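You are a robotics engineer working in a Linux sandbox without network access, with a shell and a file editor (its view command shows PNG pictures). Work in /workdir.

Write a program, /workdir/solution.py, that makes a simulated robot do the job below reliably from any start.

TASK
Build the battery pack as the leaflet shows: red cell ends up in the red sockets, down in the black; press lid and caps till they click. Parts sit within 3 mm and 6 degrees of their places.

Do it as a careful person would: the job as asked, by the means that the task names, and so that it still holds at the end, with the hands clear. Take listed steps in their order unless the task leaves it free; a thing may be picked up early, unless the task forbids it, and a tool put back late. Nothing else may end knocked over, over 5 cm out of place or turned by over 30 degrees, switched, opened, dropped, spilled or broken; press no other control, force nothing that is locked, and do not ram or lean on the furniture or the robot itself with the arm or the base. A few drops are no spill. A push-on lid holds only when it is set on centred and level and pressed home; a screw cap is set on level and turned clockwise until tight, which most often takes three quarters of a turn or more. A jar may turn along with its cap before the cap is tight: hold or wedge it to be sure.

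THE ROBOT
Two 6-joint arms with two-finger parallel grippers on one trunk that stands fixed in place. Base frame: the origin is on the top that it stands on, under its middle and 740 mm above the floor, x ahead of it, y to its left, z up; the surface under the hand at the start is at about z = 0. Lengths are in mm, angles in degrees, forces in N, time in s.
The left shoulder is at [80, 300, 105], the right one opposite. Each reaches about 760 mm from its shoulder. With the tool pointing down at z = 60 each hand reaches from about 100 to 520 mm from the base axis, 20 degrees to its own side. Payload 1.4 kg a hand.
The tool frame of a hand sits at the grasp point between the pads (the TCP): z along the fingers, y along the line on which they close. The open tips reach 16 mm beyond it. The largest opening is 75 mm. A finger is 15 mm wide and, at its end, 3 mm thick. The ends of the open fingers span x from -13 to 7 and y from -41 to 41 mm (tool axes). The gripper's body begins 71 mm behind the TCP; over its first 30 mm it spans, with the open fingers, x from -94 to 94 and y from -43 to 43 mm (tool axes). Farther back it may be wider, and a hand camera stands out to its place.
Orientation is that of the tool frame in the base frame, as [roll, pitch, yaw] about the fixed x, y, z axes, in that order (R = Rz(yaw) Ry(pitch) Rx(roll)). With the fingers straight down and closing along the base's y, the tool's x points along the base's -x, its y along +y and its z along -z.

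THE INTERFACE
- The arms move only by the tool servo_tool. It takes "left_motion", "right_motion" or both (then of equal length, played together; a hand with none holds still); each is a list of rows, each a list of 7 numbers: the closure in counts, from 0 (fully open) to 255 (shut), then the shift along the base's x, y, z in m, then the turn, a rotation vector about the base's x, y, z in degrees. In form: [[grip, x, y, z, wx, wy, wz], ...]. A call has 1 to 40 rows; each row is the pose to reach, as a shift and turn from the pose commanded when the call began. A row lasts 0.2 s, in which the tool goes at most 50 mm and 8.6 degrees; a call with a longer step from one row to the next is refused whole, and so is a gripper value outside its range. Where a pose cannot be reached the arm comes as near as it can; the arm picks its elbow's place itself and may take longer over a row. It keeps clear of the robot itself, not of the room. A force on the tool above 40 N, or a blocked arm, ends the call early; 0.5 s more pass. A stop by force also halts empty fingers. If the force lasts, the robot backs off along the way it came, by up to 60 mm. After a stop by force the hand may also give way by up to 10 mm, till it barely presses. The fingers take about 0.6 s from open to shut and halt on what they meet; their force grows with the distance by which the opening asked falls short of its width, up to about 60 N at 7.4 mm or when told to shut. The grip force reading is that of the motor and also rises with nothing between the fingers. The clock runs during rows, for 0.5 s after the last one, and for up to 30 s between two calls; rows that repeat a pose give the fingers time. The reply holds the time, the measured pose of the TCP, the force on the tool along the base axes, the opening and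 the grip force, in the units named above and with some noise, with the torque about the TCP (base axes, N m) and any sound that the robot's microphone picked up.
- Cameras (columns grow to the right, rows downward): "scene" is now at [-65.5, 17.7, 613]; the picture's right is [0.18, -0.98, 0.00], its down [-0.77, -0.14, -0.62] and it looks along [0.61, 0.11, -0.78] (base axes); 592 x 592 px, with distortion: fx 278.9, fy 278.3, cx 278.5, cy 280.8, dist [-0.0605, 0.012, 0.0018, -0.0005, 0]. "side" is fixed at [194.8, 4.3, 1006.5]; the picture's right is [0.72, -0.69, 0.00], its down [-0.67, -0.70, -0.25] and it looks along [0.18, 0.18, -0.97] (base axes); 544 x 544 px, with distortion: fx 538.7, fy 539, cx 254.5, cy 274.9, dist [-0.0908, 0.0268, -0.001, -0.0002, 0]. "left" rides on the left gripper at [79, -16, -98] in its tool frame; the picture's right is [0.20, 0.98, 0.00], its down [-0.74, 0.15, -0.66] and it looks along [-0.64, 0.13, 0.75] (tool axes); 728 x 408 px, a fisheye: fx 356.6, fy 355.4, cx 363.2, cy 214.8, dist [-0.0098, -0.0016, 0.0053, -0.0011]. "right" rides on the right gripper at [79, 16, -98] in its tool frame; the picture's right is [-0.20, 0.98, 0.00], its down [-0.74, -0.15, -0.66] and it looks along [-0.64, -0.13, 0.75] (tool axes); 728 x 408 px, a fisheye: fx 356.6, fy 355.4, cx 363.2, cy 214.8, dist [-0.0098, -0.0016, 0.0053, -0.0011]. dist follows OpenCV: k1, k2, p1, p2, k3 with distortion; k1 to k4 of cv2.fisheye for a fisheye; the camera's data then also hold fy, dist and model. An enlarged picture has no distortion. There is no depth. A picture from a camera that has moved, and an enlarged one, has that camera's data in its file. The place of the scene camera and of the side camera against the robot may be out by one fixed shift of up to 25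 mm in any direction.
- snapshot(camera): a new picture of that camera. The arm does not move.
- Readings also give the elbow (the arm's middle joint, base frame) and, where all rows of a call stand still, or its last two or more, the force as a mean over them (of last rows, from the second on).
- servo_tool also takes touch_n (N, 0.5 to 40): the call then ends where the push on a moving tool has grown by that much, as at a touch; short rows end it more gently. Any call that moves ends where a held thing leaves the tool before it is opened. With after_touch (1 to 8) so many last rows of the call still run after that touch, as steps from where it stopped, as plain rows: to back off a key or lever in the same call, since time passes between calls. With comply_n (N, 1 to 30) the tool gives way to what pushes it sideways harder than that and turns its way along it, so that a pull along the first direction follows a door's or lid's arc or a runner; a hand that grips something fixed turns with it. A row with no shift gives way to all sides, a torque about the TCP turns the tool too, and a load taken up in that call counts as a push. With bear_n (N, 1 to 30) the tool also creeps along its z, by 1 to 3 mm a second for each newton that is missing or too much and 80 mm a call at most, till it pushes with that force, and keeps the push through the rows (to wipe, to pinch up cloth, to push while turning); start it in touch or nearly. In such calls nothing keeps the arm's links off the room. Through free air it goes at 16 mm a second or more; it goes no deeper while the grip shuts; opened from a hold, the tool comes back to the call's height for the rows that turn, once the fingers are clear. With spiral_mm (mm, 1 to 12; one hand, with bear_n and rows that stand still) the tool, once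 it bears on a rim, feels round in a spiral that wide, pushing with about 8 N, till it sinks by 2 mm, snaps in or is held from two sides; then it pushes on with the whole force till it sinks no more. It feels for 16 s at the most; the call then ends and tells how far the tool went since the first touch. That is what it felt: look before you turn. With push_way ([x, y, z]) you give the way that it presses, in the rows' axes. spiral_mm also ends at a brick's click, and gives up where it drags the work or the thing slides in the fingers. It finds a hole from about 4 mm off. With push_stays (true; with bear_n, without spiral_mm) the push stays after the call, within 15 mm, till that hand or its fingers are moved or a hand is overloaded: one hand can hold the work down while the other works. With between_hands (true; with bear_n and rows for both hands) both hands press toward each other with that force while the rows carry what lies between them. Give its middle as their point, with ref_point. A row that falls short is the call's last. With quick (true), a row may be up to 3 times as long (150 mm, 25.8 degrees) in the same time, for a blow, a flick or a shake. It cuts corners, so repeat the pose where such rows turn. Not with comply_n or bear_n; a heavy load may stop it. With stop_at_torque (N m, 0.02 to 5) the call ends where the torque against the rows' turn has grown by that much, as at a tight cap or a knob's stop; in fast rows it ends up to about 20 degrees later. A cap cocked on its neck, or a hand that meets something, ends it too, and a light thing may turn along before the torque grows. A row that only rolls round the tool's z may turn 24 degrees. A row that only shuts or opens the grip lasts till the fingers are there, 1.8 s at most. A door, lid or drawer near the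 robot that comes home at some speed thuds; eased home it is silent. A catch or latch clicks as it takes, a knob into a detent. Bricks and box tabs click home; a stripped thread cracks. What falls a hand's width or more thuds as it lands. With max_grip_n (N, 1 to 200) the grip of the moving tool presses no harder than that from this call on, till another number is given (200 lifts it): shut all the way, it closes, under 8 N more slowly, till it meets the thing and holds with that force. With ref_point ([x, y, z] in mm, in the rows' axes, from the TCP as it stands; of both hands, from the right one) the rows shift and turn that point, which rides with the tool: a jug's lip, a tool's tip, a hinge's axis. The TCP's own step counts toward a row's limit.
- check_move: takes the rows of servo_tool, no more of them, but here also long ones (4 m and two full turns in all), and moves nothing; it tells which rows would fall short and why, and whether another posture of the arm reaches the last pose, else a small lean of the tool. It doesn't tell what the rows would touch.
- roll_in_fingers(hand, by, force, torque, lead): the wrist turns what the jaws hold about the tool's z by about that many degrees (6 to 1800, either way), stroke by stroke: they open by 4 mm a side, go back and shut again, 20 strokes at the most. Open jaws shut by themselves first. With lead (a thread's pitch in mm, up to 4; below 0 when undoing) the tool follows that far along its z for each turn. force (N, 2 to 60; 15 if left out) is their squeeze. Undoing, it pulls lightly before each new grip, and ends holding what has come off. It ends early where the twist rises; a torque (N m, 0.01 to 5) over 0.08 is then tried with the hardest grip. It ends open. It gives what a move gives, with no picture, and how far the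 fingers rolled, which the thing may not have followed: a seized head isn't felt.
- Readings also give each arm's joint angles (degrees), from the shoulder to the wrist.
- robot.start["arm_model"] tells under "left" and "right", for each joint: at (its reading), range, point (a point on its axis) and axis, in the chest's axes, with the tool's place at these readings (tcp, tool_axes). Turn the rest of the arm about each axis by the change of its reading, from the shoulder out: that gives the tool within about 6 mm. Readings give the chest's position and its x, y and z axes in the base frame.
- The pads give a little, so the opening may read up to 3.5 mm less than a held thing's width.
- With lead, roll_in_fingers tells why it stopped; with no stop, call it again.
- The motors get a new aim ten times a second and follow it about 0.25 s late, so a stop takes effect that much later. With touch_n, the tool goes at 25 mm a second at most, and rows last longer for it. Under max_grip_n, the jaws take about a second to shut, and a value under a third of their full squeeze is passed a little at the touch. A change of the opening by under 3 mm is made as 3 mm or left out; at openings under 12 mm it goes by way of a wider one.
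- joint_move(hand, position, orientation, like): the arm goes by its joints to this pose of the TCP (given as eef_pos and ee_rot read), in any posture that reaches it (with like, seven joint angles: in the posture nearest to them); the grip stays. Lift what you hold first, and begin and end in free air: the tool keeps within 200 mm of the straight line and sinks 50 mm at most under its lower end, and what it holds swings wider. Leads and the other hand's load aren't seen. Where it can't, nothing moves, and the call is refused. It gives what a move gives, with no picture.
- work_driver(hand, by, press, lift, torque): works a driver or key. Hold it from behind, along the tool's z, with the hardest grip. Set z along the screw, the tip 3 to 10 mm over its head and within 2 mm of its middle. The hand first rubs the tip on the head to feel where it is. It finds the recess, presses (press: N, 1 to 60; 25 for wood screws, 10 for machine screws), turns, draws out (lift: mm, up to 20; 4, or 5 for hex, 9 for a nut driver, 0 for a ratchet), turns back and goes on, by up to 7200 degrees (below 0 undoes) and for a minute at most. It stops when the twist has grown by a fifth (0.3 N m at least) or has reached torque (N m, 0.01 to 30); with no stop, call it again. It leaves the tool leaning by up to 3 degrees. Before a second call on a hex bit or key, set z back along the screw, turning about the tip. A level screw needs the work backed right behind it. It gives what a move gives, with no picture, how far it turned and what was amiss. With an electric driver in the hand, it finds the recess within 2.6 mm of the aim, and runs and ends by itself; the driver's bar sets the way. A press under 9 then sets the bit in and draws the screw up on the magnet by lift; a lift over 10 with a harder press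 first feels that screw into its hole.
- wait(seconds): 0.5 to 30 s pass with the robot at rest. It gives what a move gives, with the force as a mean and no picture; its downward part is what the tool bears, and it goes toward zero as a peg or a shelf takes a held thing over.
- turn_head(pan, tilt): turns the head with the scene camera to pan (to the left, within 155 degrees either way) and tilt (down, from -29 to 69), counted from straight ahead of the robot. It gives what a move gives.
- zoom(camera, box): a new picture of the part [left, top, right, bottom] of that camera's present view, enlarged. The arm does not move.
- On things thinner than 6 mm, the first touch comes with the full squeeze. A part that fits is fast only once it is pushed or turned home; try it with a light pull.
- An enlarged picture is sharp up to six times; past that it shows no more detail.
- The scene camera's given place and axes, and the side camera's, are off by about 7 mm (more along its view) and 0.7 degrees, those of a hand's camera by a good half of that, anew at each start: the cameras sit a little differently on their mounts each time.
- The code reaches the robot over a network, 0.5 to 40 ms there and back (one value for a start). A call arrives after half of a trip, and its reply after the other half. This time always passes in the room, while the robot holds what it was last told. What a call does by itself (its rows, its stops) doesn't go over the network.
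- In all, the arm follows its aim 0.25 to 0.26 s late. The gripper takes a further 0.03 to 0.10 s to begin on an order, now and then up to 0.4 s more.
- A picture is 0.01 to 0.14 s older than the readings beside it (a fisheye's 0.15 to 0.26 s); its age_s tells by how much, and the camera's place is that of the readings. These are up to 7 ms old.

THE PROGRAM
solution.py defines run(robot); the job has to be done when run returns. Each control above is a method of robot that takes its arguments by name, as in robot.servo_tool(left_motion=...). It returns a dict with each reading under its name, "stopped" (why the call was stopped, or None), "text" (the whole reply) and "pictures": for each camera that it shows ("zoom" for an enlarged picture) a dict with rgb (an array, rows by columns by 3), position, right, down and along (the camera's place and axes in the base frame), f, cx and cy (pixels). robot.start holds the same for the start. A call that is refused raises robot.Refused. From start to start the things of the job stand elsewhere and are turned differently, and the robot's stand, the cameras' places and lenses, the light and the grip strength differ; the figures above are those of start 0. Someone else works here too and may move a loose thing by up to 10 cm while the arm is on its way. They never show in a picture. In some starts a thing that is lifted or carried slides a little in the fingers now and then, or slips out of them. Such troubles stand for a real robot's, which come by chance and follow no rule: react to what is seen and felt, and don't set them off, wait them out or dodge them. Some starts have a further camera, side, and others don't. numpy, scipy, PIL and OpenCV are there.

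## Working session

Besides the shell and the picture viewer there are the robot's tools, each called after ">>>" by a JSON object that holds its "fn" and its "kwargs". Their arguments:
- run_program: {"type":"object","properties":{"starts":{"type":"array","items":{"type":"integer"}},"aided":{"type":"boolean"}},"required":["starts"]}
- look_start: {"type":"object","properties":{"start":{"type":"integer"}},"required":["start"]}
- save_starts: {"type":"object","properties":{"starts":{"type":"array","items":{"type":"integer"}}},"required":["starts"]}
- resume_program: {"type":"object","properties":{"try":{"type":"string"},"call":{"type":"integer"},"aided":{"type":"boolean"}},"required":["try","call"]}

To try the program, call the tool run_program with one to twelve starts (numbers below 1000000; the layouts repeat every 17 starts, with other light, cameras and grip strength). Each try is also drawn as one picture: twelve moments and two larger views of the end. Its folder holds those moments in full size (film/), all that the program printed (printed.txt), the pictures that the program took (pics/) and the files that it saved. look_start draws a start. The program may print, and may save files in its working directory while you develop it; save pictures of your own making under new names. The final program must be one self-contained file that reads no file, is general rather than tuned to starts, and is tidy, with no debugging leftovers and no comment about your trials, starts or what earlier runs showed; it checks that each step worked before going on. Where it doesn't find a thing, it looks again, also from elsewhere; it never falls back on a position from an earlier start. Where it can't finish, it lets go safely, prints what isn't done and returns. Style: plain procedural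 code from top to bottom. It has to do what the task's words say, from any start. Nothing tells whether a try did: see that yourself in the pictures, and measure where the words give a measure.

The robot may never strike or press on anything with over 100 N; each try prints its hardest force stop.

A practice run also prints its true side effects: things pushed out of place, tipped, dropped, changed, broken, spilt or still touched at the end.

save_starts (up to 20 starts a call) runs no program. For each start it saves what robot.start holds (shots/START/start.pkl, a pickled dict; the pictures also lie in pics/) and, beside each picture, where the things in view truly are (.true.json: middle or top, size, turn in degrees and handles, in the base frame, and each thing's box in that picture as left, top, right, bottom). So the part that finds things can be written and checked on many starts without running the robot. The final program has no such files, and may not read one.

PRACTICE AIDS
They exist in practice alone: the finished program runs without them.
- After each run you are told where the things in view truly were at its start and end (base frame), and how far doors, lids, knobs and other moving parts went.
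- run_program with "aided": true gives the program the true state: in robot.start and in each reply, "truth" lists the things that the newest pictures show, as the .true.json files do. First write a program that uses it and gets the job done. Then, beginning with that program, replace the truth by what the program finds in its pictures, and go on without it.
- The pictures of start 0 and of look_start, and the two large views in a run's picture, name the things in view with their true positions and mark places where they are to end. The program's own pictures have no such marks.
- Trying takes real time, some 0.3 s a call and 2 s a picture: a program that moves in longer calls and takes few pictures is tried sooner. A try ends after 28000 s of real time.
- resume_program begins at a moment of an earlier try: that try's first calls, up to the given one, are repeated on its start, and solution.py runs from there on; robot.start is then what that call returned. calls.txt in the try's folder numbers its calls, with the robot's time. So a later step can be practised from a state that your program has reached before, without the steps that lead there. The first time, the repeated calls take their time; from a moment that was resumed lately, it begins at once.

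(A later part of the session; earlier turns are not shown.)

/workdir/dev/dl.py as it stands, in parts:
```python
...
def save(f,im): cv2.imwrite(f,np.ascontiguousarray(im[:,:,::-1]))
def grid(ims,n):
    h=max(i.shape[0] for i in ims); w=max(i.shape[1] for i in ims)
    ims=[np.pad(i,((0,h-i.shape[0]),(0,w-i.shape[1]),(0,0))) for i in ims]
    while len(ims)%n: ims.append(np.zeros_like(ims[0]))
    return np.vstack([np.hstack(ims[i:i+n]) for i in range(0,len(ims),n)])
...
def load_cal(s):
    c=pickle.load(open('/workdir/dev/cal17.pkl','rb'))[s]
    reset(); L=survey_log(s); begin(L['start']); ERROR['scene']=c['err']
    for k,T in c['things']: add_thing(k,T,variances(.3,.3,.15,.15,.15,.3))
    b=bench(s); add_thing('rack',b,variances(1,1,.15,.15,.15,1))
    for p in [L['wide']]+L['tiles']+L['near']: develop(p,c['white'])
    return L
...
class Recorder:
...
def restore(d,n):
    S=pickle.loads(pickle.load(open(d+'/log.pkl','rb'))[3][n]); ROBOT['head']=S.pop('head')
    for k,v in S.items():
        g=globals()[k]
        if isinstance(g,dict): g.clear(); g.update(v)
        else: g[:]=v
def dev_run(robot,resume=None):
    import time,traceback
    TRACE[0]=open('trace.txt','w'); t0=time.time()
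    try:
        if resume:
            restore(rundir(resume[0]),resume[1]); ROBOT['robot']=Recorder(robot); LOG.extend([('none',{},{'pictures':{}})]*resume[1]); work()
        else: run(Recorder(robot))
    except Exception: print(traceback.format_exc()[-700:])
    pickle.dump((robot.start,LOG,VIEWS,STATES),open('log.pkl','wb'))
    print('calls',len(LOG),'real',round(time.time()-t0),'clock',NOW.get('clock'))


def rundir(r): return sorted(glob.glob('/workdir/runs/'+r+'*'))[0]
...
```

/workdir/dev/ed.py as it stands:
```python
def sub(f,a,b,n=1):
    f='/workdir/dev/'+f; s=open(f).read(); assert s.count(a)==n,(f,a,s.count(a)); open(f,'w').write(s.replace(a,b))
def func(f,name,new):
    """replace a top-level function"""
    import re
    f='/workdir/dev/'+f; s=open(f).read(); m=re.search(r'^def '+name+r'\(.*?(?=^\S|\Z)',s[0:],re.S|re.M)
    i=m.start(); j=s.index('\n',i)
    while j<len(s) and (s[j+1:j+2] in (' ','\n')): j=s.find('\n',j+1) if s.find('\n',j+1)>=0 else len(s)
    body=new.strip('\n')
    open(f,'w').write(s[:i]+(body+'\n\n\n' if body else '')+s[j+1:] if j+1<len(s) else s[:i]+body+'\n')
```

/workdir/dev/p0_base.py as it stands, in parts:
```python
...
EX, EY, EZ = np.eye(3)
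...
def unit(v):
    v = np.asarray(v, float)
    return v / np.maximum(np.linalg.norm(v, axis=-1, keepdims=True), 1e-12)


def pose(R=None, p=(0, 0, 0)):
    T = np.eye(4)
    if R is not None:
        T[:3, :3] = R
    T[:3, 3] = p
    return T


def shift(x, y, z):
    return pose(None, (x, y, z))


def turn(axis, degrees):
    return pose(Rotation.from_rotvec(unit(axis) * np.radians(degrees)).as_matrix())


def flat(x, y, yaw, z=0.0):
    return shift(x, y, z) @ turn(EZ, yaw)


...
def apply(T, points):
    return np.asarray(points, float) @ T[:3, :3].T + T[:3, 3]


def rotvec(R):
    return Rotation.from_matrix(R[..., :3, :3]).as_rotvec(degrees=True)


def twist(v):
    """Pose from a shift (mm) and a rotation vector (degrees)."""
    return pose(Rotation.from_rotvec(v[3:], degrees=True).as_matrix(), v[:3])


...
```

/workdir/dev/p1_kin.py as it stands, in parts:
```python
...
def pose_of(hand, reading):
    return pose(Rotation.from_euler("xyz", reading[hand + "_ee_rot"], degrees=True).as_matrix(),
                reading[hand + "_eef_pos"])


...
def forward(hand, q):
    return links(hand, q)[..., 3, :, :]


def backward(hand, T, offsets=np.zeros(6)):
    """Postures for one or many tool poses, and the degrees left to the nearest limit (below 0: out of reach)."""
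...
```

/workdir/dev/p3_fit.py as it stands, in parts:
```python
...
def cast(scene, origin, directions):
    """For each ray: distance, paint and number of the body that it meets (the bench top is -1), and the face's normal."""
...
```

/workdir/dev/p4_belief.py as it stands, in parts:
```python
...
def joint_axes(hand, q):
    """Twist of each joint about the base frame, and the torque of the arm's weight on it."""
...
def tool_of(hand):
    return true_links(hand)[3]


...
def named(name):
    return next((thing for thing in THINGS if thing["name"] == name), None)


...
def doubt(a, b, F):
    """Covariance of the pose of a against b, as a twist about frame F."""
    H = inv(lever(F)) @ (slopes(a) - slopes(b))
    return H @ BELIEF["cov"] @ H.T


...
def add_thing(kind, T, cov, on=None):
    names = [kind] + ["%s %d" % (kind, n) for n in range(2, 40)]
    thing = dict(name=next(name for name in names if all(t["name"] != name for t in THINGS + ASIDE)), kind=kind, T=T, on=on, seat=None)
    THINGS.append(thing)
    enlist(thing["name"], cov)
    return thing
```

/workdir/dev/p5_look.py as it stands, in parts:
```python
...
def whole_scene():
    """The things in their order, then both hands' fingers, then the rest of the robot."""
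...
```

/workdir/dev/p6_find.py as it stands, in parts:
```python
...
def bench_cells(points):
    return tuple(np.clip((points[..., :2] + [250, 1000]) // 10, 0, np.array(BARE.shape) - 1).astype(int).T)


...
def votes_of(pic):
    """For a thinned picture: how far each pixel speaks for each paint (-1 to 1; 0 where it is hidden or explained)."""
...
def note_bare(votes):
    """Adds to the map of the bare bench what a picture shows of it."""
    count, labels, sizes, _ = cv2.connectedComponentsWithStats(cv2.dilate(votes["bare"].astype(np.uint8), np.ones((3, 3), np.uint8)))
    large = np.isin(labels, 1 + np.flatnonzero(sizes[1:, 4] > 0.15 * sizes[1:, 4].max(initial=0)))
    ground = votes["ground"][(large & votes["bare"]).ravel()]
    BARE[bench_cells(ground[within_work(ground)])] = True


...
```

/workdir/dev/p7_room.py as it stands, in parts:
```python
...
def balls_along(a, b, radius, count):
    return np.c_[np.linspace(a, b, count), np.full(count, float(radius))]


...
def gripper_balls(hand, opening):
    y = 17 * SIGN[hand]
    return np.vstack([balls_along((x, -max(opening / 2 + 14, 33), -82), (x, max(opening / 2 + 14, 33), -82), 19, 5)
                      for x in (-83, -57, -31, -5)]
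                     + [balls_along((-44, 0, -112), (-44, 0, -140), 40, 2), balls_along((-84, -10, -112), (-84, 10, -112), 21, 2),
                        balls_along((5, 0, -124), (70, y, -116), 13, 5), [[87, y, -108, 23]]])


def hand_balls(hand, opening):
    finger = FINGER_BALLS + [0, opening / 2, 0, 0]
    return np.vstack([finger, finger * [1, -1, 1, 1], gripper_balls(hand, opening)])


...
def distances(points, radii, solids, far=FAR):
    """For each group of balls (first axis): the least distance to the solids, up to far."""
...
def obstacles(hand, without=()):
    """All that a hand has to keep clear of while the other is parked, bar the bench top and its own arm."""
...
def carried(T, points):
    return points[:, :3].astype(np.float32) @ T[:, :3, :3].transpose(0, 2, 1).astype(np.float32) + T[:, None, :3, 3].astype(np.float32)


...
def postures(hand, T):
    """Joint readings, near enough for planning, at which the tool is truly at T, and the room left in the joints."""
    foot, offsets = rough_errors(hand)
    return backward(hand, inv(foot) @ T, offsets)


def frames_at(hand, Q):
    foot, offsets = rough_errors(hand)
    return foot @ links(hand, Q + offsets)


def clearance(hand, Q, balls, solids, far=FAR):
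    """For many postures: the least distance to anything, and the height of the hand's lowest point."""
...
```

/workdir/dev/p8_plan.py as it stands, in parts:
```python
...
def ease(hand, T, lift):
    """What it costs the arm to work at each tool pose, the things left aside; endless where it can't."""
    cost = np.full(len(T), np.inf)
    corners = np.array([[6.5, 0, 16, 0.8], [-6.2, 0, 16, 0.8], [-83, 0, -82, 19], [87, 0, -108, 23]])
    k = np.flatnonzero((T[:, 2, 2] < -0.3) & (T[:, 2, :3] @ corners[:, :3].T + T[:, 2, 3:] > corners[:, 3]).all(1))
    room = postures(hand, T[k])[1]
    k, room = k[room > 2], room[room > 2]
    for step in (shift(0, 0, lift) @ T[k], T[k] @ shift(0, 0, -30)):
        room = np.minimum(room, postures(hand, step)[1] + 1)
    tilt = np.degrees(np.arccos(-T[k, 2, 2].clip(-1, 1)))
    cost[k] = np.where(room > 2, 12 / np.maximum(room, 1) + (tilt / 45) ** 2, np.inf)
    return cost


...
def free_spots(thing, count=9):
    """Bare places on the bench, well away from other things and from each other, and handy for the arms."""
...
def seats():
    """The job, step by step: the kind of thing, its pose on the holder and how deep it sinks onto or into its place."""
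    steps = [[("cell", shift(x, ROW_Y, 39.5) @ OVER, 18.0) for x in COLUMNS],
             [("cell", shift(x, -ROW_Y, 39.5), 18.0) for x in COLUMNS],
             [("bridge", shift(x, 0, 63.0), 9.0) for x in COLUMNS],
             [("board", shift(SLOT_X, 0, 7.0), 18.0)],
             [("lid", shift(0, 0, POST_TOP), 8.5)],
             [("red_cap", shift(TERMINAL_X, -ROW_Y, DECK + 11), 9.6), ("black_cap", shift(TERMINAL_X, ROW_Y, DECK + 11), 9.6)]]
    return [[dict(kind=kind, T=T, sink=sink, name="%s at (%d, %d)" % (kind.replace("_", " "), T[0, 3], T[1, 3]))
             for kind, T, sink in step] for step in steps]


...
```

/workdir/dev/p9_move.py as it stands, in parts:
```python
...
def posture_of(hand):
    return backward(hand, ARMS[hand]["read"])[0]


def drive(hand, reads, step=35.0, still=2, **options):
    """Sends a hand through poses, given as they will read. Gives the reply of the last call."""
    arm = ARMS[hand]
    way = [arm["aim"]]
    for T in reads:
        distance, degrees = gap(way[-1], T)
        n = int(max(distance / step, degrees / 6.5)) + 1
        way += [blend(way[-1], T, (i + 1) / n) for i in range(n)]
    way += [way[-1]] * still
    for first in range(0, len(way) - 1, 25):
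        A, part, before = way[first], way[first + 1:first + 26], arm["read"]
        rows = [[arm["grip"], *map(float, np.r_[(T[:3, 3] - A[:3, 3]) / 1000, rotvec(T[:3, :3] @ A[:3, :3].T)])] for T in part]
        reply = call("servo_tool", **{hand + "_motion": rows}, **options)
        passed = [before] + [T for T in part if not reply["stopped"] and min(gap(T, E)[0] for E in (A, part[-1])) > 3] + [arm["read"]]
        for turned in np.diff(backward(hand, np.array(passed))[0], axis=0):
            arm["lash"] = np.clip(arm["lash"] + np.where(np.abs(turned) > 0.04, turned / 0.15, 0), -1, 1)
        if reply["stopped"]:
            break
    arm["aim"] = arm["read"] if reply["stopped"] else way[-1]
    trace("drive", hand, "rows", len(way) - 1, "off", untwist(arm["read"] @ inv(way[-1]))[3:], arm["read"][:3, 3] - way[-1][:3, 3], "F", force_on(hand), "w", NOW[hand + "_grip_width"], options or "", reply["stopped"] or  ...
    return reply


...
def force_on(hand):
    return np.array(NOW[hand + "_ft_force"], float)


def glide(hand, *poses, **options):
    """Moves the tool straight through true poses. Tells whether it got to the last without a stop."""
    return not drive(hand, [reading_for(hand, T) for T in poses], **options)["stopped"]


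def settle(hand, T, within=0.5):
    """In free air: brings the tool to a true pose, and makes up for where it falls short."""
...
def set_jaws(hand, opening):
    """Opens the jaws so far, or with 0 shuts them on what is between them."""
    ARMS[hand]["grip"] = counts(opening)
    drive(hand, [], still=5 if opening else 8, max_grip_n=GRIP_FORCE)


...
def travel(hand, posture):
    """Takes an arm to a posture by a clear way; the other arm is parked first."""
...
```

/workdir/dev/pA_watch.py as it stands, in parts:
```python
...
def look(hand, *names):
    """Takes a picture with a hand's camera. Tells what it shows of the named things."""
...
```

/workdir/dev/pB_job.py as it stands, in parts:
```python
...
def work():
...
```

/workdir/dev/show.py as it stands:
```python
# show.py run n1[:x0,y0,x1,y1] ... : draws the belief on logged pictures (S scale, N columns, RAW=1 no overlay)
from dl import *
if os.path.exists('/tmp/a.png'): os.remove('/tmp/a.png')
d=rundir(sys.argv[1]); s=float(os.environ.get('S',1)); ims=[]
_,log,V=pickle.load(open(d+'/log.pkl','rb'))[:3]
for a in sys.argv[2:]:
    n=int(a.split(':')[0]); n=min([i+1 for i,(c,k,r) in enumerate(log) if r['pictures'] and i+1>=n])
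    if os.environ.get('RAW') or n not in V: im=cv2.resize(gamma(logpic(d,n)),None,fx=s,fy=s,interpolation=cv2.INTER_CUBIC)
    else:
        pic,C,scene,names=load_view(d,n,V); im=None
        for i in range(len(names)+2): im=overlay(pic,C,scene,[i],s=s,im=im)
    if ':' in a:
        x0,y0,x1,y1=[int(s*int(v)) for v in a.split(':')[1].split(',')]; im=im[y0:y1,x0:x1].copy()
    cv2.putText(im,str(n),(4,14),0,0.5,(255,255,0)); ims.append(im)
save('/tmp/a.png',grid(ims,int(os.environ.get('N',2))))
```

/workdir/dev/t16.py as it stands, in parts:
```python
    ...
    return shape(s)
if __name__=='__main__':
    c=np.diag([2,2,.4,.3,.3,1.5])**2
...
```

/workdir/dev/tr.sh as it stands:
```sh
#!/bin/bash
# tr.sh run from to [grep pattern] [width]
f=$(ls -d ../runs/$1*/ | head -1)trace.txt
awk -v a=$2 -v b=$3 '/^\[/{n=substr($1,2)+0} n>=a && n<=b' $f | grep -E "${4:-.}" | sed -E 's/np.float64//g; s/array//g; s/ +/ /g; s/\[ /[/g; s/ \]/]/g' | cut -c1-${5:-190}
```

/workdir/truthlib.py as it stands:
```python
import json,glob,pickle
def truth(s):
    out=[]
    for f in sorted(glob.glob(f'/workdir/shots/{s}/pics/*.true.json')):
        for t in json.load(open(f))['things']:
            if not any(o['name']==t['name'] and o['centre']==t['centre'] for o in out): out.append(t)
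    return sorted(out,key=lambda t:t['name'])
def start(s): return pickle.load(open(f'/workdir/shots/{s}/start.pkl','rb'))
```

```bash
cd /workdir/dev; S=1 N=2 python3 show.py 019 502 504 509; ./tr.sh 019 489 512 'sight|fingers|again|forget|guess' 170 | head -50
```

```text
[491] fingers ('share 0.49 count 166 surprise 7', ([-3.76, -5.43, 3.49, -0.07, -0.27, -0.36]))
[491] again holder 0.33 1 ((0.34), ([14.66, 2.32, 15.96, -0.43, -1.07, 1.32]))
[491] sight holder share 0.33 count 191 surprise 1 [14.63 2.31 15.96 -0.28 -1.09 1.31]
[491] sight stand share 0.74 count 80 surprise 0 [8.17 11.34 10.32 1.18 -1.71 1.25]
[491] sight red_cap share 0.85 count 40 surprise 2 [-0.7 -0.08 -0.22 -0.05 0.87 -0.]
[491] sight bridge 3 share 0.55 count 18 surprise 2 [0.46 0.93 -1.37 0.05 0.49 0.07]
[491] sight bridge 2 share 0.58 count 21 surprise 0 [-0.43 1.79 0.18 0.13 -0.01 -0.09]
[491] again board 0.44 1 ((0.48), ([0.34, -1.01, 0.68, 0.44, 2.47, 2.34]))
[491] sight board share 0.44 count 28 surprise 1 [0.59 -0.09 0.64 0.07 0.36 0.2]
[491] forget holder [363.88 174.18 -0.06]
[491] guess holder [362.26 172.84 0.02] area [6040.27 5005.57] edges [0.52 0.32] colour [0.83 0.73] shown [0.63 0.62]
[493] fingers ('share 0.71 count 182 surprise 1', ([0.02, -0.07, 0.04, -0.09, -0.05, -0.17]))
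[493] sight holder share 0.60 count 150 surprise 2 [0.17 0.82 0.59 0.27 0.09 -0.03]
[493] sight lid share 0.75 count 19 surprise 1 [-0.32 0.5 0.59 0.43 0.24 0.05]
[493] sight stand share 0.91 count 37 surprise 1 [-0.07 -0.02 0.29 0.26 -0.19 0.02]
[493] sight red_cap share 0.83 count 37 surprise 1 [-0.1 -0.04 -0.35 -0.06 0.84 -0.]
[493] sight bridge 2 share 0.61 count 16 surprise 0 [-0.49 1.18 -0.02 0.09 -0.03 -0.]
[493] again board 0.35 1 ((0.31), ([0.35, 0.01, 0.11, 0.65, 2.48, 1.13]))
[493] sight board share 0.35 count 18 surprise 1 [0.57 0.13 -0.09 -0.05 0.3 0.14]
[493] sight black_cap share 0.93 count 26 surprise 3 [1.03 1.79 1.51 0.18 -0.24 0.]
[495] fingers ('share 0.68 count 185 surprise 0', ([0.04, -0. , 0.02, -0.04, -0.02, -0.05]))
[495] sight holder share 0.68 count 135 surprise 1 [-2.26 -0.74 -0.42 0.11 0.05 -0.28]
[495] sight lid share 0.87 count 22 surprise 0 [-0.43 1.05 0.45 0.02 0.02 0.05]
[495] sight stand share 0.92 count 39 surprise 1 [-0.04 -0.08 0.22 0.1 -0.23 -0.06]
[495] sight red_cap share 0.67 count 28 surprise 1 [-0.09 -0.28 -0.3 -0.19 0.55 -0.]
[495] again bridge 2 0.31 1 ((0.47), ([0.14, 0.39, -1.16, 1.62, 0.56, -0.31]))
[495] sight bridge 2 share 0.31 count 23 surprise 1 [-0.2 1.18 -0.58 -0.08 -0.04 -0.09]
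[495] again board 0.31 0 ((0.35), ([0.57, -0.4 , -0.33, 0.81, -1.88, -1.26]))
[495] sight board share 0.31 count 18 surprise 0 [-0.03 0.1 -0.29 0.12 -0.17 -0.04]
[495] sight black_cap share 0.89 count 26 surprise 2 [0.58 3.38 1.86 0.07 0.42 0.]
[502] fingers ('share 0.82 count 247 surprise 0', ([0.14, 0.07, -0.06, -0. , -0.04, 0.04]))
[502] sight stand share 0.80 count 118 surprise 4 [-1.8 1.87 -0.88 0.92 -0.85 0.08]
[502] again red_cap 0.51 1 ((0.51), ([-0.08, 0.22, -0.69, 0.46, 0.86, 0.]))
[502] sight red_cap share 0.51 count 22 surprise 1 [-0.01 0.14 -0.59 -0.05 0.48 0.]
[504] fingers ('share 0.83 count 249 surprise 0', ([0.16, 0.06, -0.08, -0.01, -0.05, 0.02]))
[504] sight stand share 0.79 count 116 surprise 1 [-0.03 0.11 0.25 0.18 -0.47 0.05]
[504] again red_cap 0.5 0 ((0.34), ([-0.23, -0.16, -1.42, -0.06, -0.29, -0.]))
[504] sight red_cap share 0.50 count 22 surprise 0 [-0.05 0.05 -0.4 -0.02 0.21 0.]
[509] fingers ('share 0.77 count 248 surprise 0', ([0.11, 0.04, -0.03, -0.02, -0.06, 0.]))
[509] sight stand share 0.80 count 107 surprise 9 [-0.31 0.04 -2.24 0.04 -0.01 0.08]
[509] again red_cap 0.49 0 ((0.38), ([-0.15, -0.03, -1.02, 0.4 , 0.19, 0.]))
[509] sight red_cap share 0.49 count 22 surprise 0 [0.02 0.04 -0.23 0.04 -0.11 0.]
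```

View /tmp/a.png

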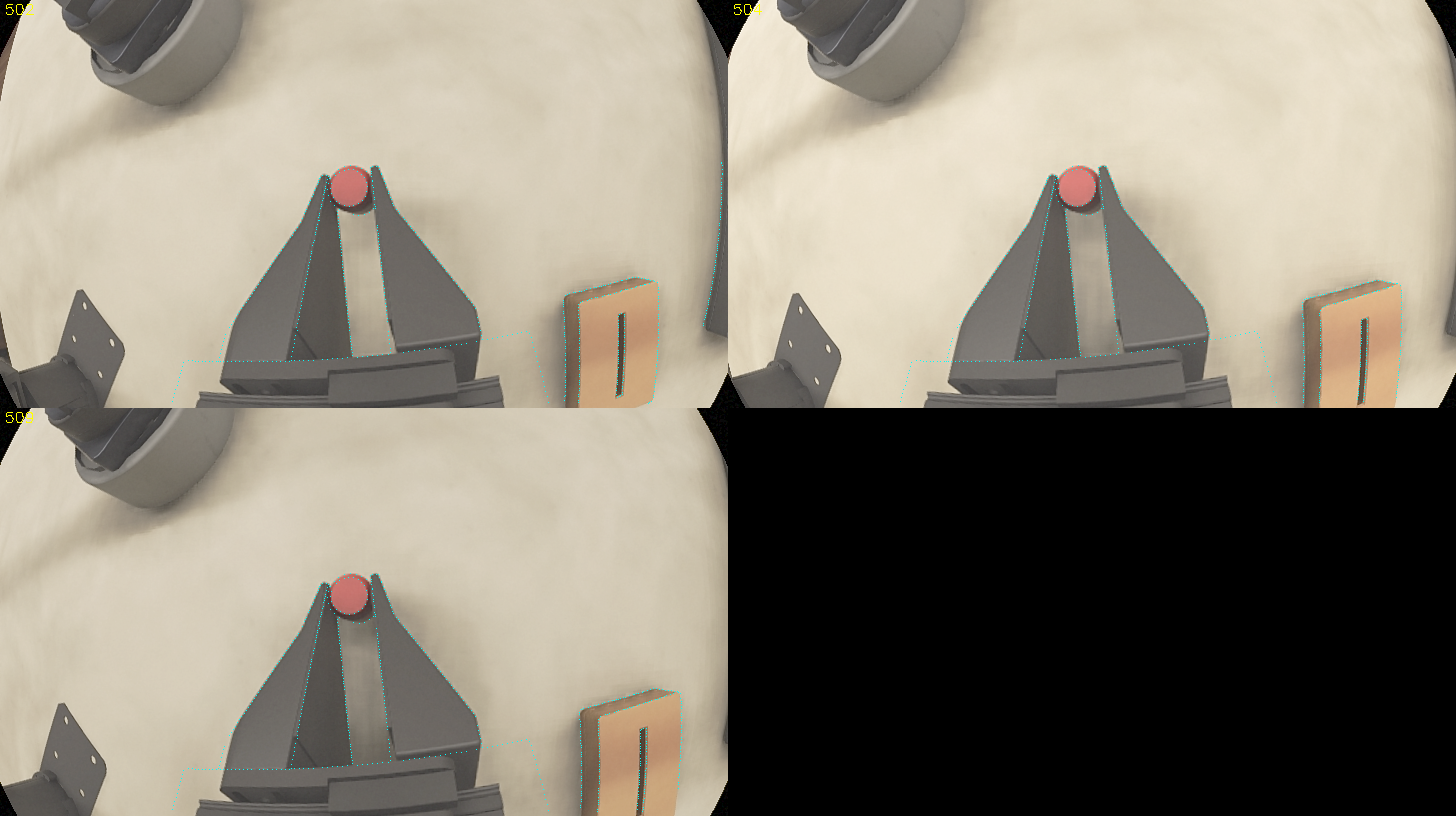

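```bash
cd /workdir/dev; python3 - <<'E'
from dl import *
d=rundir('019'); st,log,V,S=pickle.load(open(d+'/log.pkl','rb'))
for n in (495,502,504,509):
    F=V[n]['links']['right']; T=F[3]; b=hand_balls('right',17); P=apply(T,b[:,:3]); h=P[:,2]-b[:,3]; 
    k=b[:,3]>10; i=np.argmin(np.where(k,h,1e3))
    print(n,'tool',T[:3,3],'axes z',T[:3,2],'y',T[:3,1],'x',T[:3,0],'low',h.min().round(1),b[h.argmin()],'bulky',h[i].round(1),b[i],P[i])
    r=log[n][2] if n!=495 else log[n-2][2]
    print('   ',[ (nm,T[:3,3].round()) for nm,k,T in V[n]['things'] if k in('stand','rack','holder','black_cap')])
for n in range(503,515):
    r=log[n-1][2]
    if 'right_ft_force' in r:
        F=np.array(r['right_ft_force']); M=np.array(r['right_ft_torque'])*1000; T=pose_of('right',r); 
        print(n,F,M,'line of action (tool frame)',(np.cross(F,M)/(F@F))@T[:3,:3],unit(F)@T[:3,:3], backward('right',T)[0])
E
```

```text
495 tool [177.19 -49.08  29.64] axes z [ 0.52  0.47 -0.71] y [-0.67  0.74 -0.  ] x [-0.53 -0.48 -0.7 ] low 14.0 [ 4.87 10.28 14.6   1.82] bulky 22.4 [  87.   17. -108.   23.] [  63.68 -129.01   45.37]
    [('stand', array([322.,  -1.,  -0.])), ('rack', array([537., 246.,  -0.])), ('black_cap', array([ 378., -163.,    9.])), ('holder', array([362., 173.,   0.]))]
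502 tool [172.57 -19.62  46.14] axes z [-0.5   0.49 -0.72] y [ 0.71  0.71 -0.01] x [-0.5   0.51  0.7 ] low 28.1 [-83.  33. -82.  19.] bulky 28.1 [-83.  33. -82.  19.] [278.55 -78.52  47.07]
    [('stand', array([322.,  -1.,  -0.])), ('rack', array([537., 246.,  -0.])), ('black_cap', array([ 377., -163.,    9.])), ('holder', array([362., 173.,  -0.]))]
504 tool [171.16 -20.23  34.26] axes z [-0.5   0.49 -0.71] y [ 0.71  0.71 -0.  ] x [-0.5   0.51  0.7 ] low 15.4 [-83.  33. -82.  19.] bulky 15.4 [-83.  33. -82.  19.] [277.02 -79.36  34.4 ]
    [('stand', array([321.,  -1.,  -0.])), ('rack', array([537., 245.,  -0.])), ('black_cap', array([ 377., -163.,    9.])), ('holder', array([362., 172.,  -0.]))]
509 tool [171.32 -20.59  28.37] axes z [-0.5  0.5 -0.7] y [ 0.71  0.71 -0.  ] x [-0.5   0.5   0.71] low 8.2 [-83.  33. -82.  19.] bulky 8.2 [-83.  33. -82.  19.] [277.04 -79.96  27.25]
    [('stand', array([321.,  -1.,  -0.])), ('rack', array([537., 245.,  -0.])), ('black_cap', array([ 377., -163.,    9.])), ('holder', array([362., 172.,  -0.]))]
503 [-0.2 -0.4  1.4] [-20.  30. -40.] line of action (tool frame) [ -5.93 -20.66   1.67] [ 0.63 -0.24 -0.74] [ 39.4   15.2  128.52  39.96 -45.64  80.66]
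505 [-1.3 -1.5  9.6] [-630. -810. -230.] line of action (tool frame) [-72.53  11.7  -78.15] [ 0.71 -0.14 -0.68] [ 39.15  16.35 129.47  37.83 -46.9   80.33]
506 [-0.8 -1.1 13.2] [ -940. -1080.  -300.] line of action (tool frame) [-75.48   6.11 -79.29] [ 0.72 -0.04 -0.69] [ 39.05  16.55 129.37  38.   -47.08  80.02]
507 [-2.  -5.  18.6] [-1220. -1700.  -530.] line of action (tool frame) [-80.84  17.82 -74.6 ] [ 0.64 -0.2  -0.74] [ 39.11  16.56 129.45  37.86 -46.97  80.15]
508 [ 0.4 -3.5 19.6] [-1360. -1850.  -530.] line of action (tool frame) [-90.55  17.85 -73.2 ] [ 0.62 -0.06 -0.78] [ 39.35  16.49 129.33  38.04 -46.25  80.27]
510 [ 1.8 -5.5 25.4] [-2020. -2090.  -170.] line of action (tool frame) [-91.51  -0.05 -63.96] [ 0.57 -0.05 -0.82] [ 39.47  16.44 129.83  37.51 -46.25  80.48]
511 [-1.2 -8.1 24.7] [-1600. -2360.  -760.] line of action (tool frame) [-87.63  22.32 -68.34] [ 0.57 -0.21 -0.8 ] [ 39.43  16.91 129.49  37.67 -46.2   80.44]
512 [-0.8 -5.4 26.5] [-1760. -2400.  -720.] line of action (tool frame) [-84.94  16.97 -72.56] [ 0.63 -0.11 -0.77] [ 39.38  16.9  129.55  37.65 -46.21  80.33]
513 [-2.3 -7.2 25.6] [-1670. -2380.  -810.] line of action (tool frame) [-84.18  19.35 -72.97] [ 0.61 -0.2  -0.76] [ 39.38  16.85 129.56  37.61 -46.12  80.29]
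514 [-3.5 -9.  32.3] [-2100. -2860.  -940.] line of action (tool frame) [-80.13  16.03 -71.91] [ 0.63 -0.22 -0.75] [ 39.28  17.2  129.68  37.76 -46.33  80.08]
```

```bash
cd /workdir/dev; python3 - <<'E'
from ed import *
sub('dl.py',"def dev_run(robot,resume=None):","def dev_run(robot,resume=None,exp=None):")
sub('dl.py',"LOG.extend([('none',{},{'pictures':{}})]*resume[1]); work()","LOG.extend([('none',{},{'pictures':{}})]*resume[1])\n            if exp: exec(compile(open('/workdir/dev/'+exp).read(),exp,'exec'),globals())\n            else: work()")
sub('dl.py',"        else: run(Recorder(robot))","        else:\n            if exp: exec(compile(open('/workdir/dev/'+exp).read(),exp,'exec'),globals())\n            run(Recorder(robot))")
sub('p9_move.py','reply.get("sound", "")','reply.get("heard", "")')
E
cat > res.sh <<'F'
#!/bin/bash
# [X=exp.py] res.sh [run call] : write the dev solution.py
R=",None"; if [ -n "$1" ]; then R=",('$1',$2)"; fi
if [ -n "$X" ]; then R="$R,'$X'"; fi
cat > /workdir/solution.py <<E
import sys; sys.path.insert(0,'/workdir/dev')
import dl
def run(robot): dl.dev_run(robot$R)
E
F
cat > x1.py <<'E'
h='left'
spots=free_spots(named('red_cap'),20)
done=[]
set_jaws(h,28)
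for ty,tx in [(0,0),(30,0),(40,0),(45,0),(52,0),(60,0),(-30,0),(-45,0),(-55,0),(0,45),(0,62),(0,-62),(35,40)]:
    best=None; balls=hand_balls(h,28); solids=obstacles(h)
    for x,y in spots:
        for yaw in range(0,360,20):
            T=flat(x,y,yaw)@turn(EX,180)@turn(EY,ty)@turn(EX,tx)
            low=(apply(T,balls[:,:3])[:,2]-balls[:,3]).min(); T=shift(0,0,-low)@T
            Q,room=postures(h,np.array([T,shift(0,0,40)@T]))
            if room.min()<6: continue
            F=frames_at(h,Q[:1]); P=np.concatenate([carried(F[:,i],b) for i,b in enumerate(ARM_BALLS+(balls,))],1); R=np.concatenate([b[:,3] for b in ARM_BALLS+(balls,)])
            c=distances(P,R,solids)[0]
            if c<25 or (P[0,:,2]-R)[:sum(len(b) for b in ARM_BALLS)].min()<25: continue
            m=min(room.min(),25)-np.abs(Q[0]-posture_of(h)).max()/10
            if best is None or m>best[0]: best=(m,T)
    if best is None: print(ty,tx,'none'); continue
    T=best[1]
    if not travel(h,postures(h,shift(0,0,40)@T)[0]): print('no route'); continue
    look(h); settle(h,shift(0,0,22)@T); look(h)
    F0=force_on(h); rec=[]
    for z in np.arange(20,-25,-2.5):
        ok=glide(h,shift(0,0,z)@T)
        t=tool_of(h); hh=apply(t,balls[:,:3])[:,2]-balls[:,3]
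        F=force_on(h); M=np.array(NOW[h+'_ft_torque'])*1000
        rec.append((z,hh.min(),F[2]))
        if F[2]>20 or not ok: break
    rec=np.array(rec); k=rec[:,2]>7
    p=np.cross(F,M)/(F@F); u=unit(F); d=(t[2,3]+p[2])/u[2]; p=(p-u*d)@t[:3,:3]
    print(ty,tx,'down',-t[2,:3],'contact at cmd z',np.polyfit(rec[k,2],rec[k,0],1).round(2) if k.sum()>1 else None,'believed low',rec[k,1],'at',balls[hh.argmin()][:3],'point',p.round(),'sd',np.sqrt(np.diag(doubt(h,None,t)))[2:5])
    glide(h,shift(0,0,45)@T)
E
X=x1.py ./res.sh 019 485; cat ../solution.py
```

```text
import sys; sys.path.insert(0,'/workdir/dev')
import dl
def run(robot): dl.dev_run(robot,('019',485),'x1.py')
```

>>> {"fn": "resume_program", "kwargs": {"try": "019_start0", "call": 485}}

```text
start 0: the program ran to its end; ended at 1195 s after 279 calls; force stops 0; side effects: none; picture: runs/020_start0/film.png
truly, at the start (base frame, mm): cell holder middle [369.0, 173.0, 48.0], turned 117.0 degrees; pack cell middle [728.0, 426.0, 33.0], turned -130.0 degrees; pack cell middle [453.0, 355.0, 33.0], turned 53.0 degrees; pack cell middle [428.0, 298.0, 33.0], turned -42.0 degrees; pack cell middle [482.0, 311.0, 33.0], turned 83.0 degrees; pack cell middle [592.0, 271.0, 38.0], turned -131.0 degrees; pack cell middle [538.0, 271.0, 38.0], turned -131.0 degrees; pack cell middle [514.0, 244.0, 38.0], turned -131.0 degrees; pack cell middle [521.0, 190.0, 38.0], turned -131.0 degrees; contact bridge middle [341.0, -115.0, 12.0], turned -4.0 degrees; contact bridge middle [158.0, 232.0, 12.0], turned 112.0 degrees; contact bridge middle [186.0, 118.0, 12.0], turned -44.0 degrees; contact bridge middle [143.0, -64.0, 12.0], turned 130.0 degrees; balancer board middle [226.0, 307.0, 7.0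], turned 99.0 degrees; pack lid middle [371.0, 442.0, 5.0], turned 72.0 degrees; red terminal cap middle [201.0, -35.0, 9.0], turned -48.0 degrees
truly, at the end (base frame, mm): cell holder middle [369.0, 173.0, 48.0], turned 117.0 degrees; pack cell middle [362.0, 226.0, 40.0], turned -127.0 degrees; pack cell middle [392.0, 165.0, 40.0], turned -32.0 degrees; pack cell middle [408.0, 135.0, 40.0], turned 149.0 degrees; pack cell middle [377.0, 196.0, 40.0], turned 13.0 degrees; pack cell middle [330.0, 210.0, 40.0], turned -86.0 degrees; pack cell middle [345.0, 180.0, 40.0], turned 103.0 degrees; pack cell middle [376.0, 119.0, 40.0], turned -159.0 degrees; pack cell middle [360.0, 149.0, 40.0], turned -174.0 degrees; contact bridge middle [361.0, 188.0, 75.0], turned 117.0 degrees; contact bridge middle [346.0, 218.0, 75.0], turned 117.0 degrees; contact bridge middle [376.0, 158.0, 75.0], turned 116.0 degrees; contact bridge middle [392.0, 127.0, 75.0], turned -64.0 degrees; balancer board middle [320.0, 269.0, 35.0], turned -63.0 degrees; pack lid middle [369.0, 173.0, 92.0], turned -63.0 degrees; red terminal cap middle [201.0, -35.0, 9.0], turned -48.0 degrees
0 0 down [-0.  0.  1.] contact at cmd z [-0.5   1.03] believed low [-1.01 -1.52 -1.82 -3.22] at [-5.82 15.78 14.6 ] point [  3. -16.  13.] sd [0.44 0.11 0.1 ]
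30 0 down [-0.52  0.01  0.85] contact at cmd z [-0.52  1.02] believed low [-0.47 -0.78 -1.21 -2.02] at [-5.82 15.78 14.6 ] point [-8. 13. 13.] sd [0.79 0.2  0.11]
40 0 down [-0.65  0.01  0.76] contact at cmd z [-0.32  2.37] believed low [2.66 2.72 2.98] at [-5.82 15.78 14.6 ] point [-95.  15. -56.] sd [0.89 0.23 0.1 ]
45 0 down [-0.72  0.    0.69] contact at cmd z [-0.72 12.  ] believed low [8.83 8.12 7.72 7.13] at [-83.  33. -82.] point [-101.  -13.  -63.] sd [1.28 0.26 0.15]
52 0 down [-0.81  0.01  0.58] contact at cmd z [-0.68  8.7 ] believed low [6.5  5.95 5.43 4.86] at [-83.  33. -82.] point [-95.  -6. -57.] sd [1.51 0.29 0.16]
60 0 down [-0.89  0.01  0.45] contact at cmd z [-0.75  5.32] believed low [3.53 2.56 2.08 1.35] at [-83.  33. -82.] point [-94.   7. -58.] sd [1.62 0.31 0.16]
-30 0 down [0.5  0.   0.87] contact at cmd z [-0.46  2.76] believed low [ 0.5  -0.24 -0.7 ] at [ 4.87 15.78 14.6 ] point [11. 12. 12.] sd [1.28 0.21 0.15]
-45 0 down [0.71 0.01 0.7 ] contact at cmd z [-0.38  2.8 ] believed low [1.06 0.24] at [ 4.87 15.78 14.6 ] point [11. 18. 11.] sd [1.93 0.27 0.15]
-55 0 down [ 0.81 -0.    0.58] contact at cmd z [-0.34 -9.14] believed low [-10.63 -11.14 -11.42] at [  87.  -17. -108.] point [ 106.  -17. -115.] sd [2.   0.28 0.12]
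0 45 down [-0.02  0.73  0.69] contact at cmd z [-0.58 -0.19] believed low [ 0.2  -0.75 -1.06 -1.4 ] at [-5.82 15.78 14.6 ] point [-8. 20. 10.] sd [1.55 0.15 0.27]
0 62 down [-0.05  0.92  0.39] contact at cmd z [-2.23  7.28] believed low [-0.27 -0.57 -0.93 -1.2  -1.69 -2.24] at [-5.82 15.78 14.6 ] point [-5. 19.  5.] sd [2.06 0.16 0.32]
0 -62 down [ 0.   -0.92  0.39] contact at cmd z [-2.3  9. ] believed low [ 0.03 -0.52 -0.68 -0.94 -1.27 -1.54] at [  4.87 -15.78  14.6 ] point [  8. -17.  13.] sd [1.25 0.18 0.32]
35 40 down [-0.6   0.53  0.6 ] contact at cmd z [-0.55  1.91] believed low [-0.14 -0.99 -1.81 -2.57] at [-83.  33. -82.] point [-81.  41. -59.] sd [1.74 0.24 0.22]
calls 764 real 223 clock 1195.0
```

```bash
cd /workdir/dev; cat > t18.py <<'E'
# joint stiffness from logs: command integrated from rows
from dl import *
d=rundir(sys.argv[1]); st,log,_,S=pickle.load(open(d+'/log.pkl','rb'))
X={h:[] for h in HANDS}
cmd={h:pose_of(h,st) for h in HANDS}
if len(sys.argv)>2:
    restore(rundir(sys.argv[2]),int(sys.argv[3]))
for i,(n,k,r) in enumerate(log):
    if n!='servo_tool': continue
    for h in HANDS:
        if h+'_motion' not in k: continue
        row=np.array(k[h+'_motion'][-1]); cmd[h]=pose(twist(np.r_[0,0,0,row[4:]])[:3,:3]@cmd[h][:3,:3],cmd[h][:3,3]+1000*row[1:4])
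        if r['stopped']: cmd[h]=pose_of(h,r); continue
        q=backward(h,pose_of(h,r))[0]; J=joint_axes(h,q)[0]
        P=np.array(r[h+'_eef_pos']); F=np.array(r[h+'_ft_force']); M=np.array(r[h+'_ft_torque'])*1000+np.cross(P,F)
        tau=(np.degrees(J[:3]).T@F+J[3:].T@M)/1000
        X[h].append((pose_of(h,r),cmd[h].copy(),tau,np.linalg.norm(F)))
for h in HANDS:
    if len(X[h])<20: continue
    free=[x for x in X[h] if x[3]<4]
    dp=np.median([x[0][:3,3]-x[1][:3,3] for x in free],0); dr=np.median([rotvec(x[1][:3,:3].T@x[0][:3,:3]) for x in free],0); print(h,dp,dr)
    B=np.array([np.r_[backward(h,x[0])[0]-backward(h,shift(*dp)@x[1]@twist(np.r_[0,0,0,dr]))[0],x[2],x[3]] for x in X[h]])
    for j in range(6):
        k=np.abs(B[:,6+j])>2.5*np.median(np.abs(B[:,6+j]))
        c=np.polyfit(B[k,6+j],B[k,j],1); print(j,k.sum(),'deg/Nm',c.round(3),'N m/rad %.1f'%(57.3/c[0]),'res',np.std(B[k,j]-np.polyval(c,B[k,6+j])).round(2),'max tau',np.abs(B[:,6+j]).max().round(2),'free tau sd',B[B[:,12]<6,6+j].std().round(2),'free dq sd',B[B[:,12]<6,j].std().round(2))
E
python3 t18.py 020
```

```text
left [0.14 0.2  1.03] [ 0.   -0.17  0.24]
0 46 deg/Nm [ 0.15 -0.07] N m/rad 379.3 res 0.12 max tau 3.33 free tau sd 0.3 free dq sd 0.09
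1 65 deg/Nm [ 0.13 -0.03] N m/rad 433.9 res 0.19 max tau 7.51 free tau sd 0.34 free dq sd 0.21
2 57 deg/Nm [ 0.14 -0.06] N m/rad 395.0 res 0.19 max tau 4.85 free tau sd 0.49 free dq sd 0.22
3 42 deg/Nm [ 1.85 -0.1 ] N m/rad 31.0 res 1.09 max tau 1.35 free tau sd 0.29 free dq sd 0.33
4 36 deg/Nm [3.15 0.09] N m/rad 18.2 res 0.55 max tau 1.2 free tau sd 0.15 free dq sd 0.22
5 46 deg/Nm [ 2.23 -0.12] N m/rad 25.6 res 0.35 max tau 0.45 free tau sd 0.07 free dq sd 0.27
```

```bash
cd /workdir/dev; cat t14.py; python3 - <<'E'
from dl import *
c=pickle.load(open('/workdir/dev/cal17.pkl','rb'))
for s in range(17):
    out=[]
    for k,T in c[s]['things']:
        p=apply(T,SHAPES[k]['middle']); d=[np.linalg.norm(p[:2]-FOOT[h][:2]) for h in HANDS]
        if k in('holder','board','lid','red_cap','black_cap','stand') or min(d)>560: out.append(f"{k[:6]}({p[0]:.0f},{p[1]:.0f},{p[2]:.0f}) {min(d):.0f}{'LR'[np.argmin(d)]}")
    print(s,' '.join(out))
E
```

```text
# offline: plan the whole job on the true layouts
from dl import *
import time
starts=[int(a) for a in sys.argv[1:]]
if len(starts)<2: TRACE[0]=sys.stdout
PARK=np.array([0,-20,78,75,0,0.])
LEAF={1:(545,28,180),6:(400,255,-90),12:(400,255,-90)}
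for s in starts:
    L=load_cal(s); BARE[:]=False; w=L['wide']; w['step']=2
    F=pickle.load(open(f'/tmp/found{s}.pkl','rb'))[:-1]
    for k,T in F:
        if k in('leaflet','stand','black_cap'): add_thing(k,T,np.eye(6))
    if s in LEAF: add_thing('leaflet',flat(*LEAF[s]),np.eye(6))
    note_bare(votes_of(w))
    for h in HANDS:
        q0=backward(h,ARMS[h]['read'])[0][0]
        for sw in (-SIGN[h]*45,q0):
            q=PARK+[sw,0,0,0,0,0]
            if clearance(h,q[None],hand_balls(h,75),obstacles(h))[0][0]>30: break
        ARMS[h]['read']=forward(h,q)
    t0=time.time(); out=[]
    for step in SEATS:
        todo=list(step)
        while todo:
            kind=todo[0]['kind']; H=place_of(named('holder')); n=0
            loose=[t for t in THINGS if t['kind']==kind and not t['seat']]
            if kind=='cell': loose=[t for t in loose if t['T'][2,2]*todo[0]['T'][2,2]>0]
            goals=[station(kind,H@x['T'],x['sink']+8,DROP_PLAY,seat=x) for x in todo if x['kind']==kind]
            while n<4:
                st=[station(kind,t['T'],28 if t['T'][2,3]>35 else 12,PICK_PLAY,thing=t) for t in loose]
                p=plan(kind,st,goals) if loose else None
                if loose and (p is None or p['cost']>12):
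                    ps=[plan(kind,[x],goals,stopovers(x['thing'])) for x in st]; ps=[x for x in ps if x]
                    p=min(ps,key=lambda x:x['cost']) if ps else None
                if p is None: out.append(f'{kind}:FAIL{[t["T"][:2,3].round() for t in loose]}'); todo.pop(0); break
                t=p['start']['thing']; t['T']=p['to']; n+=1
                if 'seat' in p['goal']:
                    t['seat']=p['goal']['seat']; todo=[x for x in todo if x is not t['seat']]
                    out.append(f"{kind[:3]}{n if n>1 else ''}{p['hand'][0].upper()}{p['cost']:.0f}"); break
                out.append(f"({p['hand'][0].upper()}{p['cost']:.0f}{p['goal'].get('base','')})"); loose=[t]
            else: todo.pop(0)
    print(s,round(time.time()-t0),' '.join(out),flush=True)
0 holder(369,173,48) 334L cell(728,426,32) 680L board(226,307,7) 166L lid(371,442,5) 342L red_ca(201,-35,9) 300R
1 holder(372,58,48) 395L board(287,-381,7) 241R lid(113,54,5) 252L red_ca(391,-340,9) 333R
2 holder(357,261,48) 300L cell(687,512,32) 662L cell(763,368,37) 706L cell(709,372,38) 653L cell(683,348,38) 625L cell(684,294,37) 624L bridge(614,212,11) 561L board(494,165,7) 455L lid(231,336,5) 174L red_ca(249,-61,9) 305R
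3 holder(385,186,48) 345L cell(620,501,33) 595L cell(672,330,37) 613L cell(626,359,38) 569L board(446,84,7) 442L lid(271,213,5) 228L red_ca(270,353,9) 217L
4 holder(410,221,48) 359L board(227,138,9) 233L lid(197,255,5) 144L red_ca(518,37,9) 528L
5 holder(428,239,48) 373L cell(624,321,33) 565L cell(652,443,38) 609L board(68,78,7) 222L lid(190,340,5) 136L red_ca(198,-85,9) 255R
6 holder(356,30,48) 401L bridge(643,114,11) 612L bridge(691,184,11) 642L bridge(685,-45,11) 675R board(370,-122,7) 357R lid(380,-62,5) 399R red_ca(625,11,9) 635L
7 holder(450,174,48) 410L cell(729,259,33) 670L cell(569,539,33) 562L cell(671,250,33) 613L board(283,234,7) 233L lid(339,385,5) 291L red_ca(94,16,9) 286L
8 holder(377,221,48) 327L cell(654,480,32) 621L board(410,66,7) 421L lid(205,305,5) 145L red_ca(477,136,9) 448L
9 holder(366,-242,48) 312R bridge(644,-387,11) 590R bridge(571,-622,11) 604R board(274,-308,7) 214R lid(293,-489,5) 300R red_ca(687,-493,9) 656R
10 holder(409,51,48) 429L board(345,-235,7) 292R lid(154,41,5) 275L red_ca(255,44,9) 322L
11 holder(387,-267,48) 329R bridge(560,-631,11) 600R bridge(704,-480,11) 669R board(638,-376,7) 583R lid(261,-320,5) 202R red_ca(480,-164,9) 441R
12 holder(380,38,48) 414L bridge(762,102,11) 729L bridge(628,-45,11) 623R board(689,183,7) 640L lid(443,-70,5) 447R red_ca(625,67,9) 611L
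13 holder(361,-234,48) 309R bridge(710,-332,11) 651R bridge(635,-624,11) 660R board(435,-116,7) 418R lid(243,-365,5) 194R red_ca(657,-539,9) 643R
14 holder(388,194,48) 345L cell(694,356,38) 636L cell(641,346,38) 583L cell(622,315,38) 562L cell(637,264,37) 578L board(390,27,7) 428L lid(251,406,5) 218L red_ca(415,114,9) 401L
15 holder(279,345,48) 224L cell(626,431,38) 581L board(418,161,7) 384L lid(354,559,5) 392L red_ca(360,203,9) 315L
16 holder(354,244,48) 299L cell(668,263,32) 609L cell(630,423,38) 583L board(524,262,7) 466L lid(337,423,5) 303L red_ca(193,58,9) 276L
```

```bash
cd /workdir/dev; ls /tmp/found*.pkl | wc -l; mkdir -p data; cp /tmp/found*.pkl data/; python3 - <<'E'
from ed import *
sub('p7_room.py','''                      for x in (-83, -57, -31, -5)]
''','''                      for x in (-83, -57, -31, -5)]
                     + [balls_along((x, -opening / 2 - 14, -61), (x, opening / 2 + 14, -61), 12, 5) for x in (-86, -68)]
''')
sub('p8_plan.py',"corners = np.array([[6.5, 0, 16, 0.8], [-6.2, 0, 16, 0.8], [-83, 0, -82, 19], [87, 0, -108, 23]])","corners = np.array([[6.5, 0, 16, 0.8], [-6.2, 0, 16, 0.8], [-86, 0, -61, 12], [87, 0, -108, 20]])")
sub('p7_room.py',"[[87, y, -108, 23]]","[[87, y, -108, 20]]")
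sub('p8_plan.py','[("lid", shift(0, 0, POST_TOP), 8.5)]','[("lid", shift(0, 0, 86.8), 7.5)]')
sub('p8_plan.py','DECK + 11), 9.6)','DECK + 11.7), 9.0)',2)
E
cat > sim.py <<'E'
# offline layouts
from dl import *
import dl
LEAF={1:(545,28,180),6:(400,255,-90),12:(400,255,-90)}
def layout(s):
    L=load_cal(s); ASIDE.clear(); BARE[:]=False; w=L['wide']; w['step']=2
    F=pickle.load(open(f'/workdir/dev/data/found{s}.pkl','rb'))[:-1]
    for k,T in F:
        if k in('leaflet','stand','black_cap'): add_thing(k,T,np.eye(6))
    if s in LEAF and not named('leaflet'): add_thing('leaflet',flat(*LEAF[s]),np.eye(6))
    note_bare(votes_of(w))
    for h in HANDS:
        ARMS[h]['park']=FOLDED+posture_of(h)*[1,0,0,0,0,0]; ARMS[h]['read']=forward(h,ARMS[h]['park'])
    for h in HANDS:
        for sw in (50,35,20):
            q=FOLDED+[-SIGN[h]*sw,0,0,0,0,0]
            if clearance(h,np.linspace(posture_of(h),q,12),hand_balls(h,75),obstacles(h))[0].min()>50: ARMS[h]['park']=q; ARMS[h]['read']=forward(h,q); break
    return L
RGB=dict(table=(235,225,200),grey=(120,120,125),black=(20,20,20),red=(220,40,40),teal=(20,150,160),yellow=(230,200,30),orange=(240,130,20),green=(30,140,60),silver=(190,190,200),gold=(200,170,60),wood=(200,150,90),grip=(70,70,70),white=(255,255,255),ink=(100,100,200),any=(150,120,150))
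def top(box=(0,-700,820,700),s=0.6,extra=()):
    xs,ys=np.meshgrid(np.arange(box[2],box[0],-1/s),np.arange(box[3],box[1],-1/s),indexing='ij')
    eye=np.array([(box[0]+box[2])/2,(box[1]+box[3])/2,2e4]); d=unit(np.stack([xs,ys,0*xs],-1).reshape(-1,3)-eye)
    dep,paint,body,nrm=cast(whole_scene()[:len(THINGS)]+[(STANDS,np.eye(4))]+list(extra),eye,d)
    im=np.array([RGB[p] for p in PAINTS],float)[paint]*(0.5+0.5*nrm[:,2:])
    im[(body<0)&~BARE[bench_cells(eye+d*dep[:,None])]]*=0.8
    return im.reshape(xs.shape+(3,)).astype(np.uint8)
if __name__=='__main__':
    ims=[]
    for a in sys.argv[1:]:
        layout(int(a)); im=top(); cv2.putText(im,a,(4,20),0,0.7,(0,0,255),2); ims.append(im)
    save('/tmp/a.png',grid(ims,2))
E
python3 sim.py 2 4 6 11 12 13
```

```text
17
```

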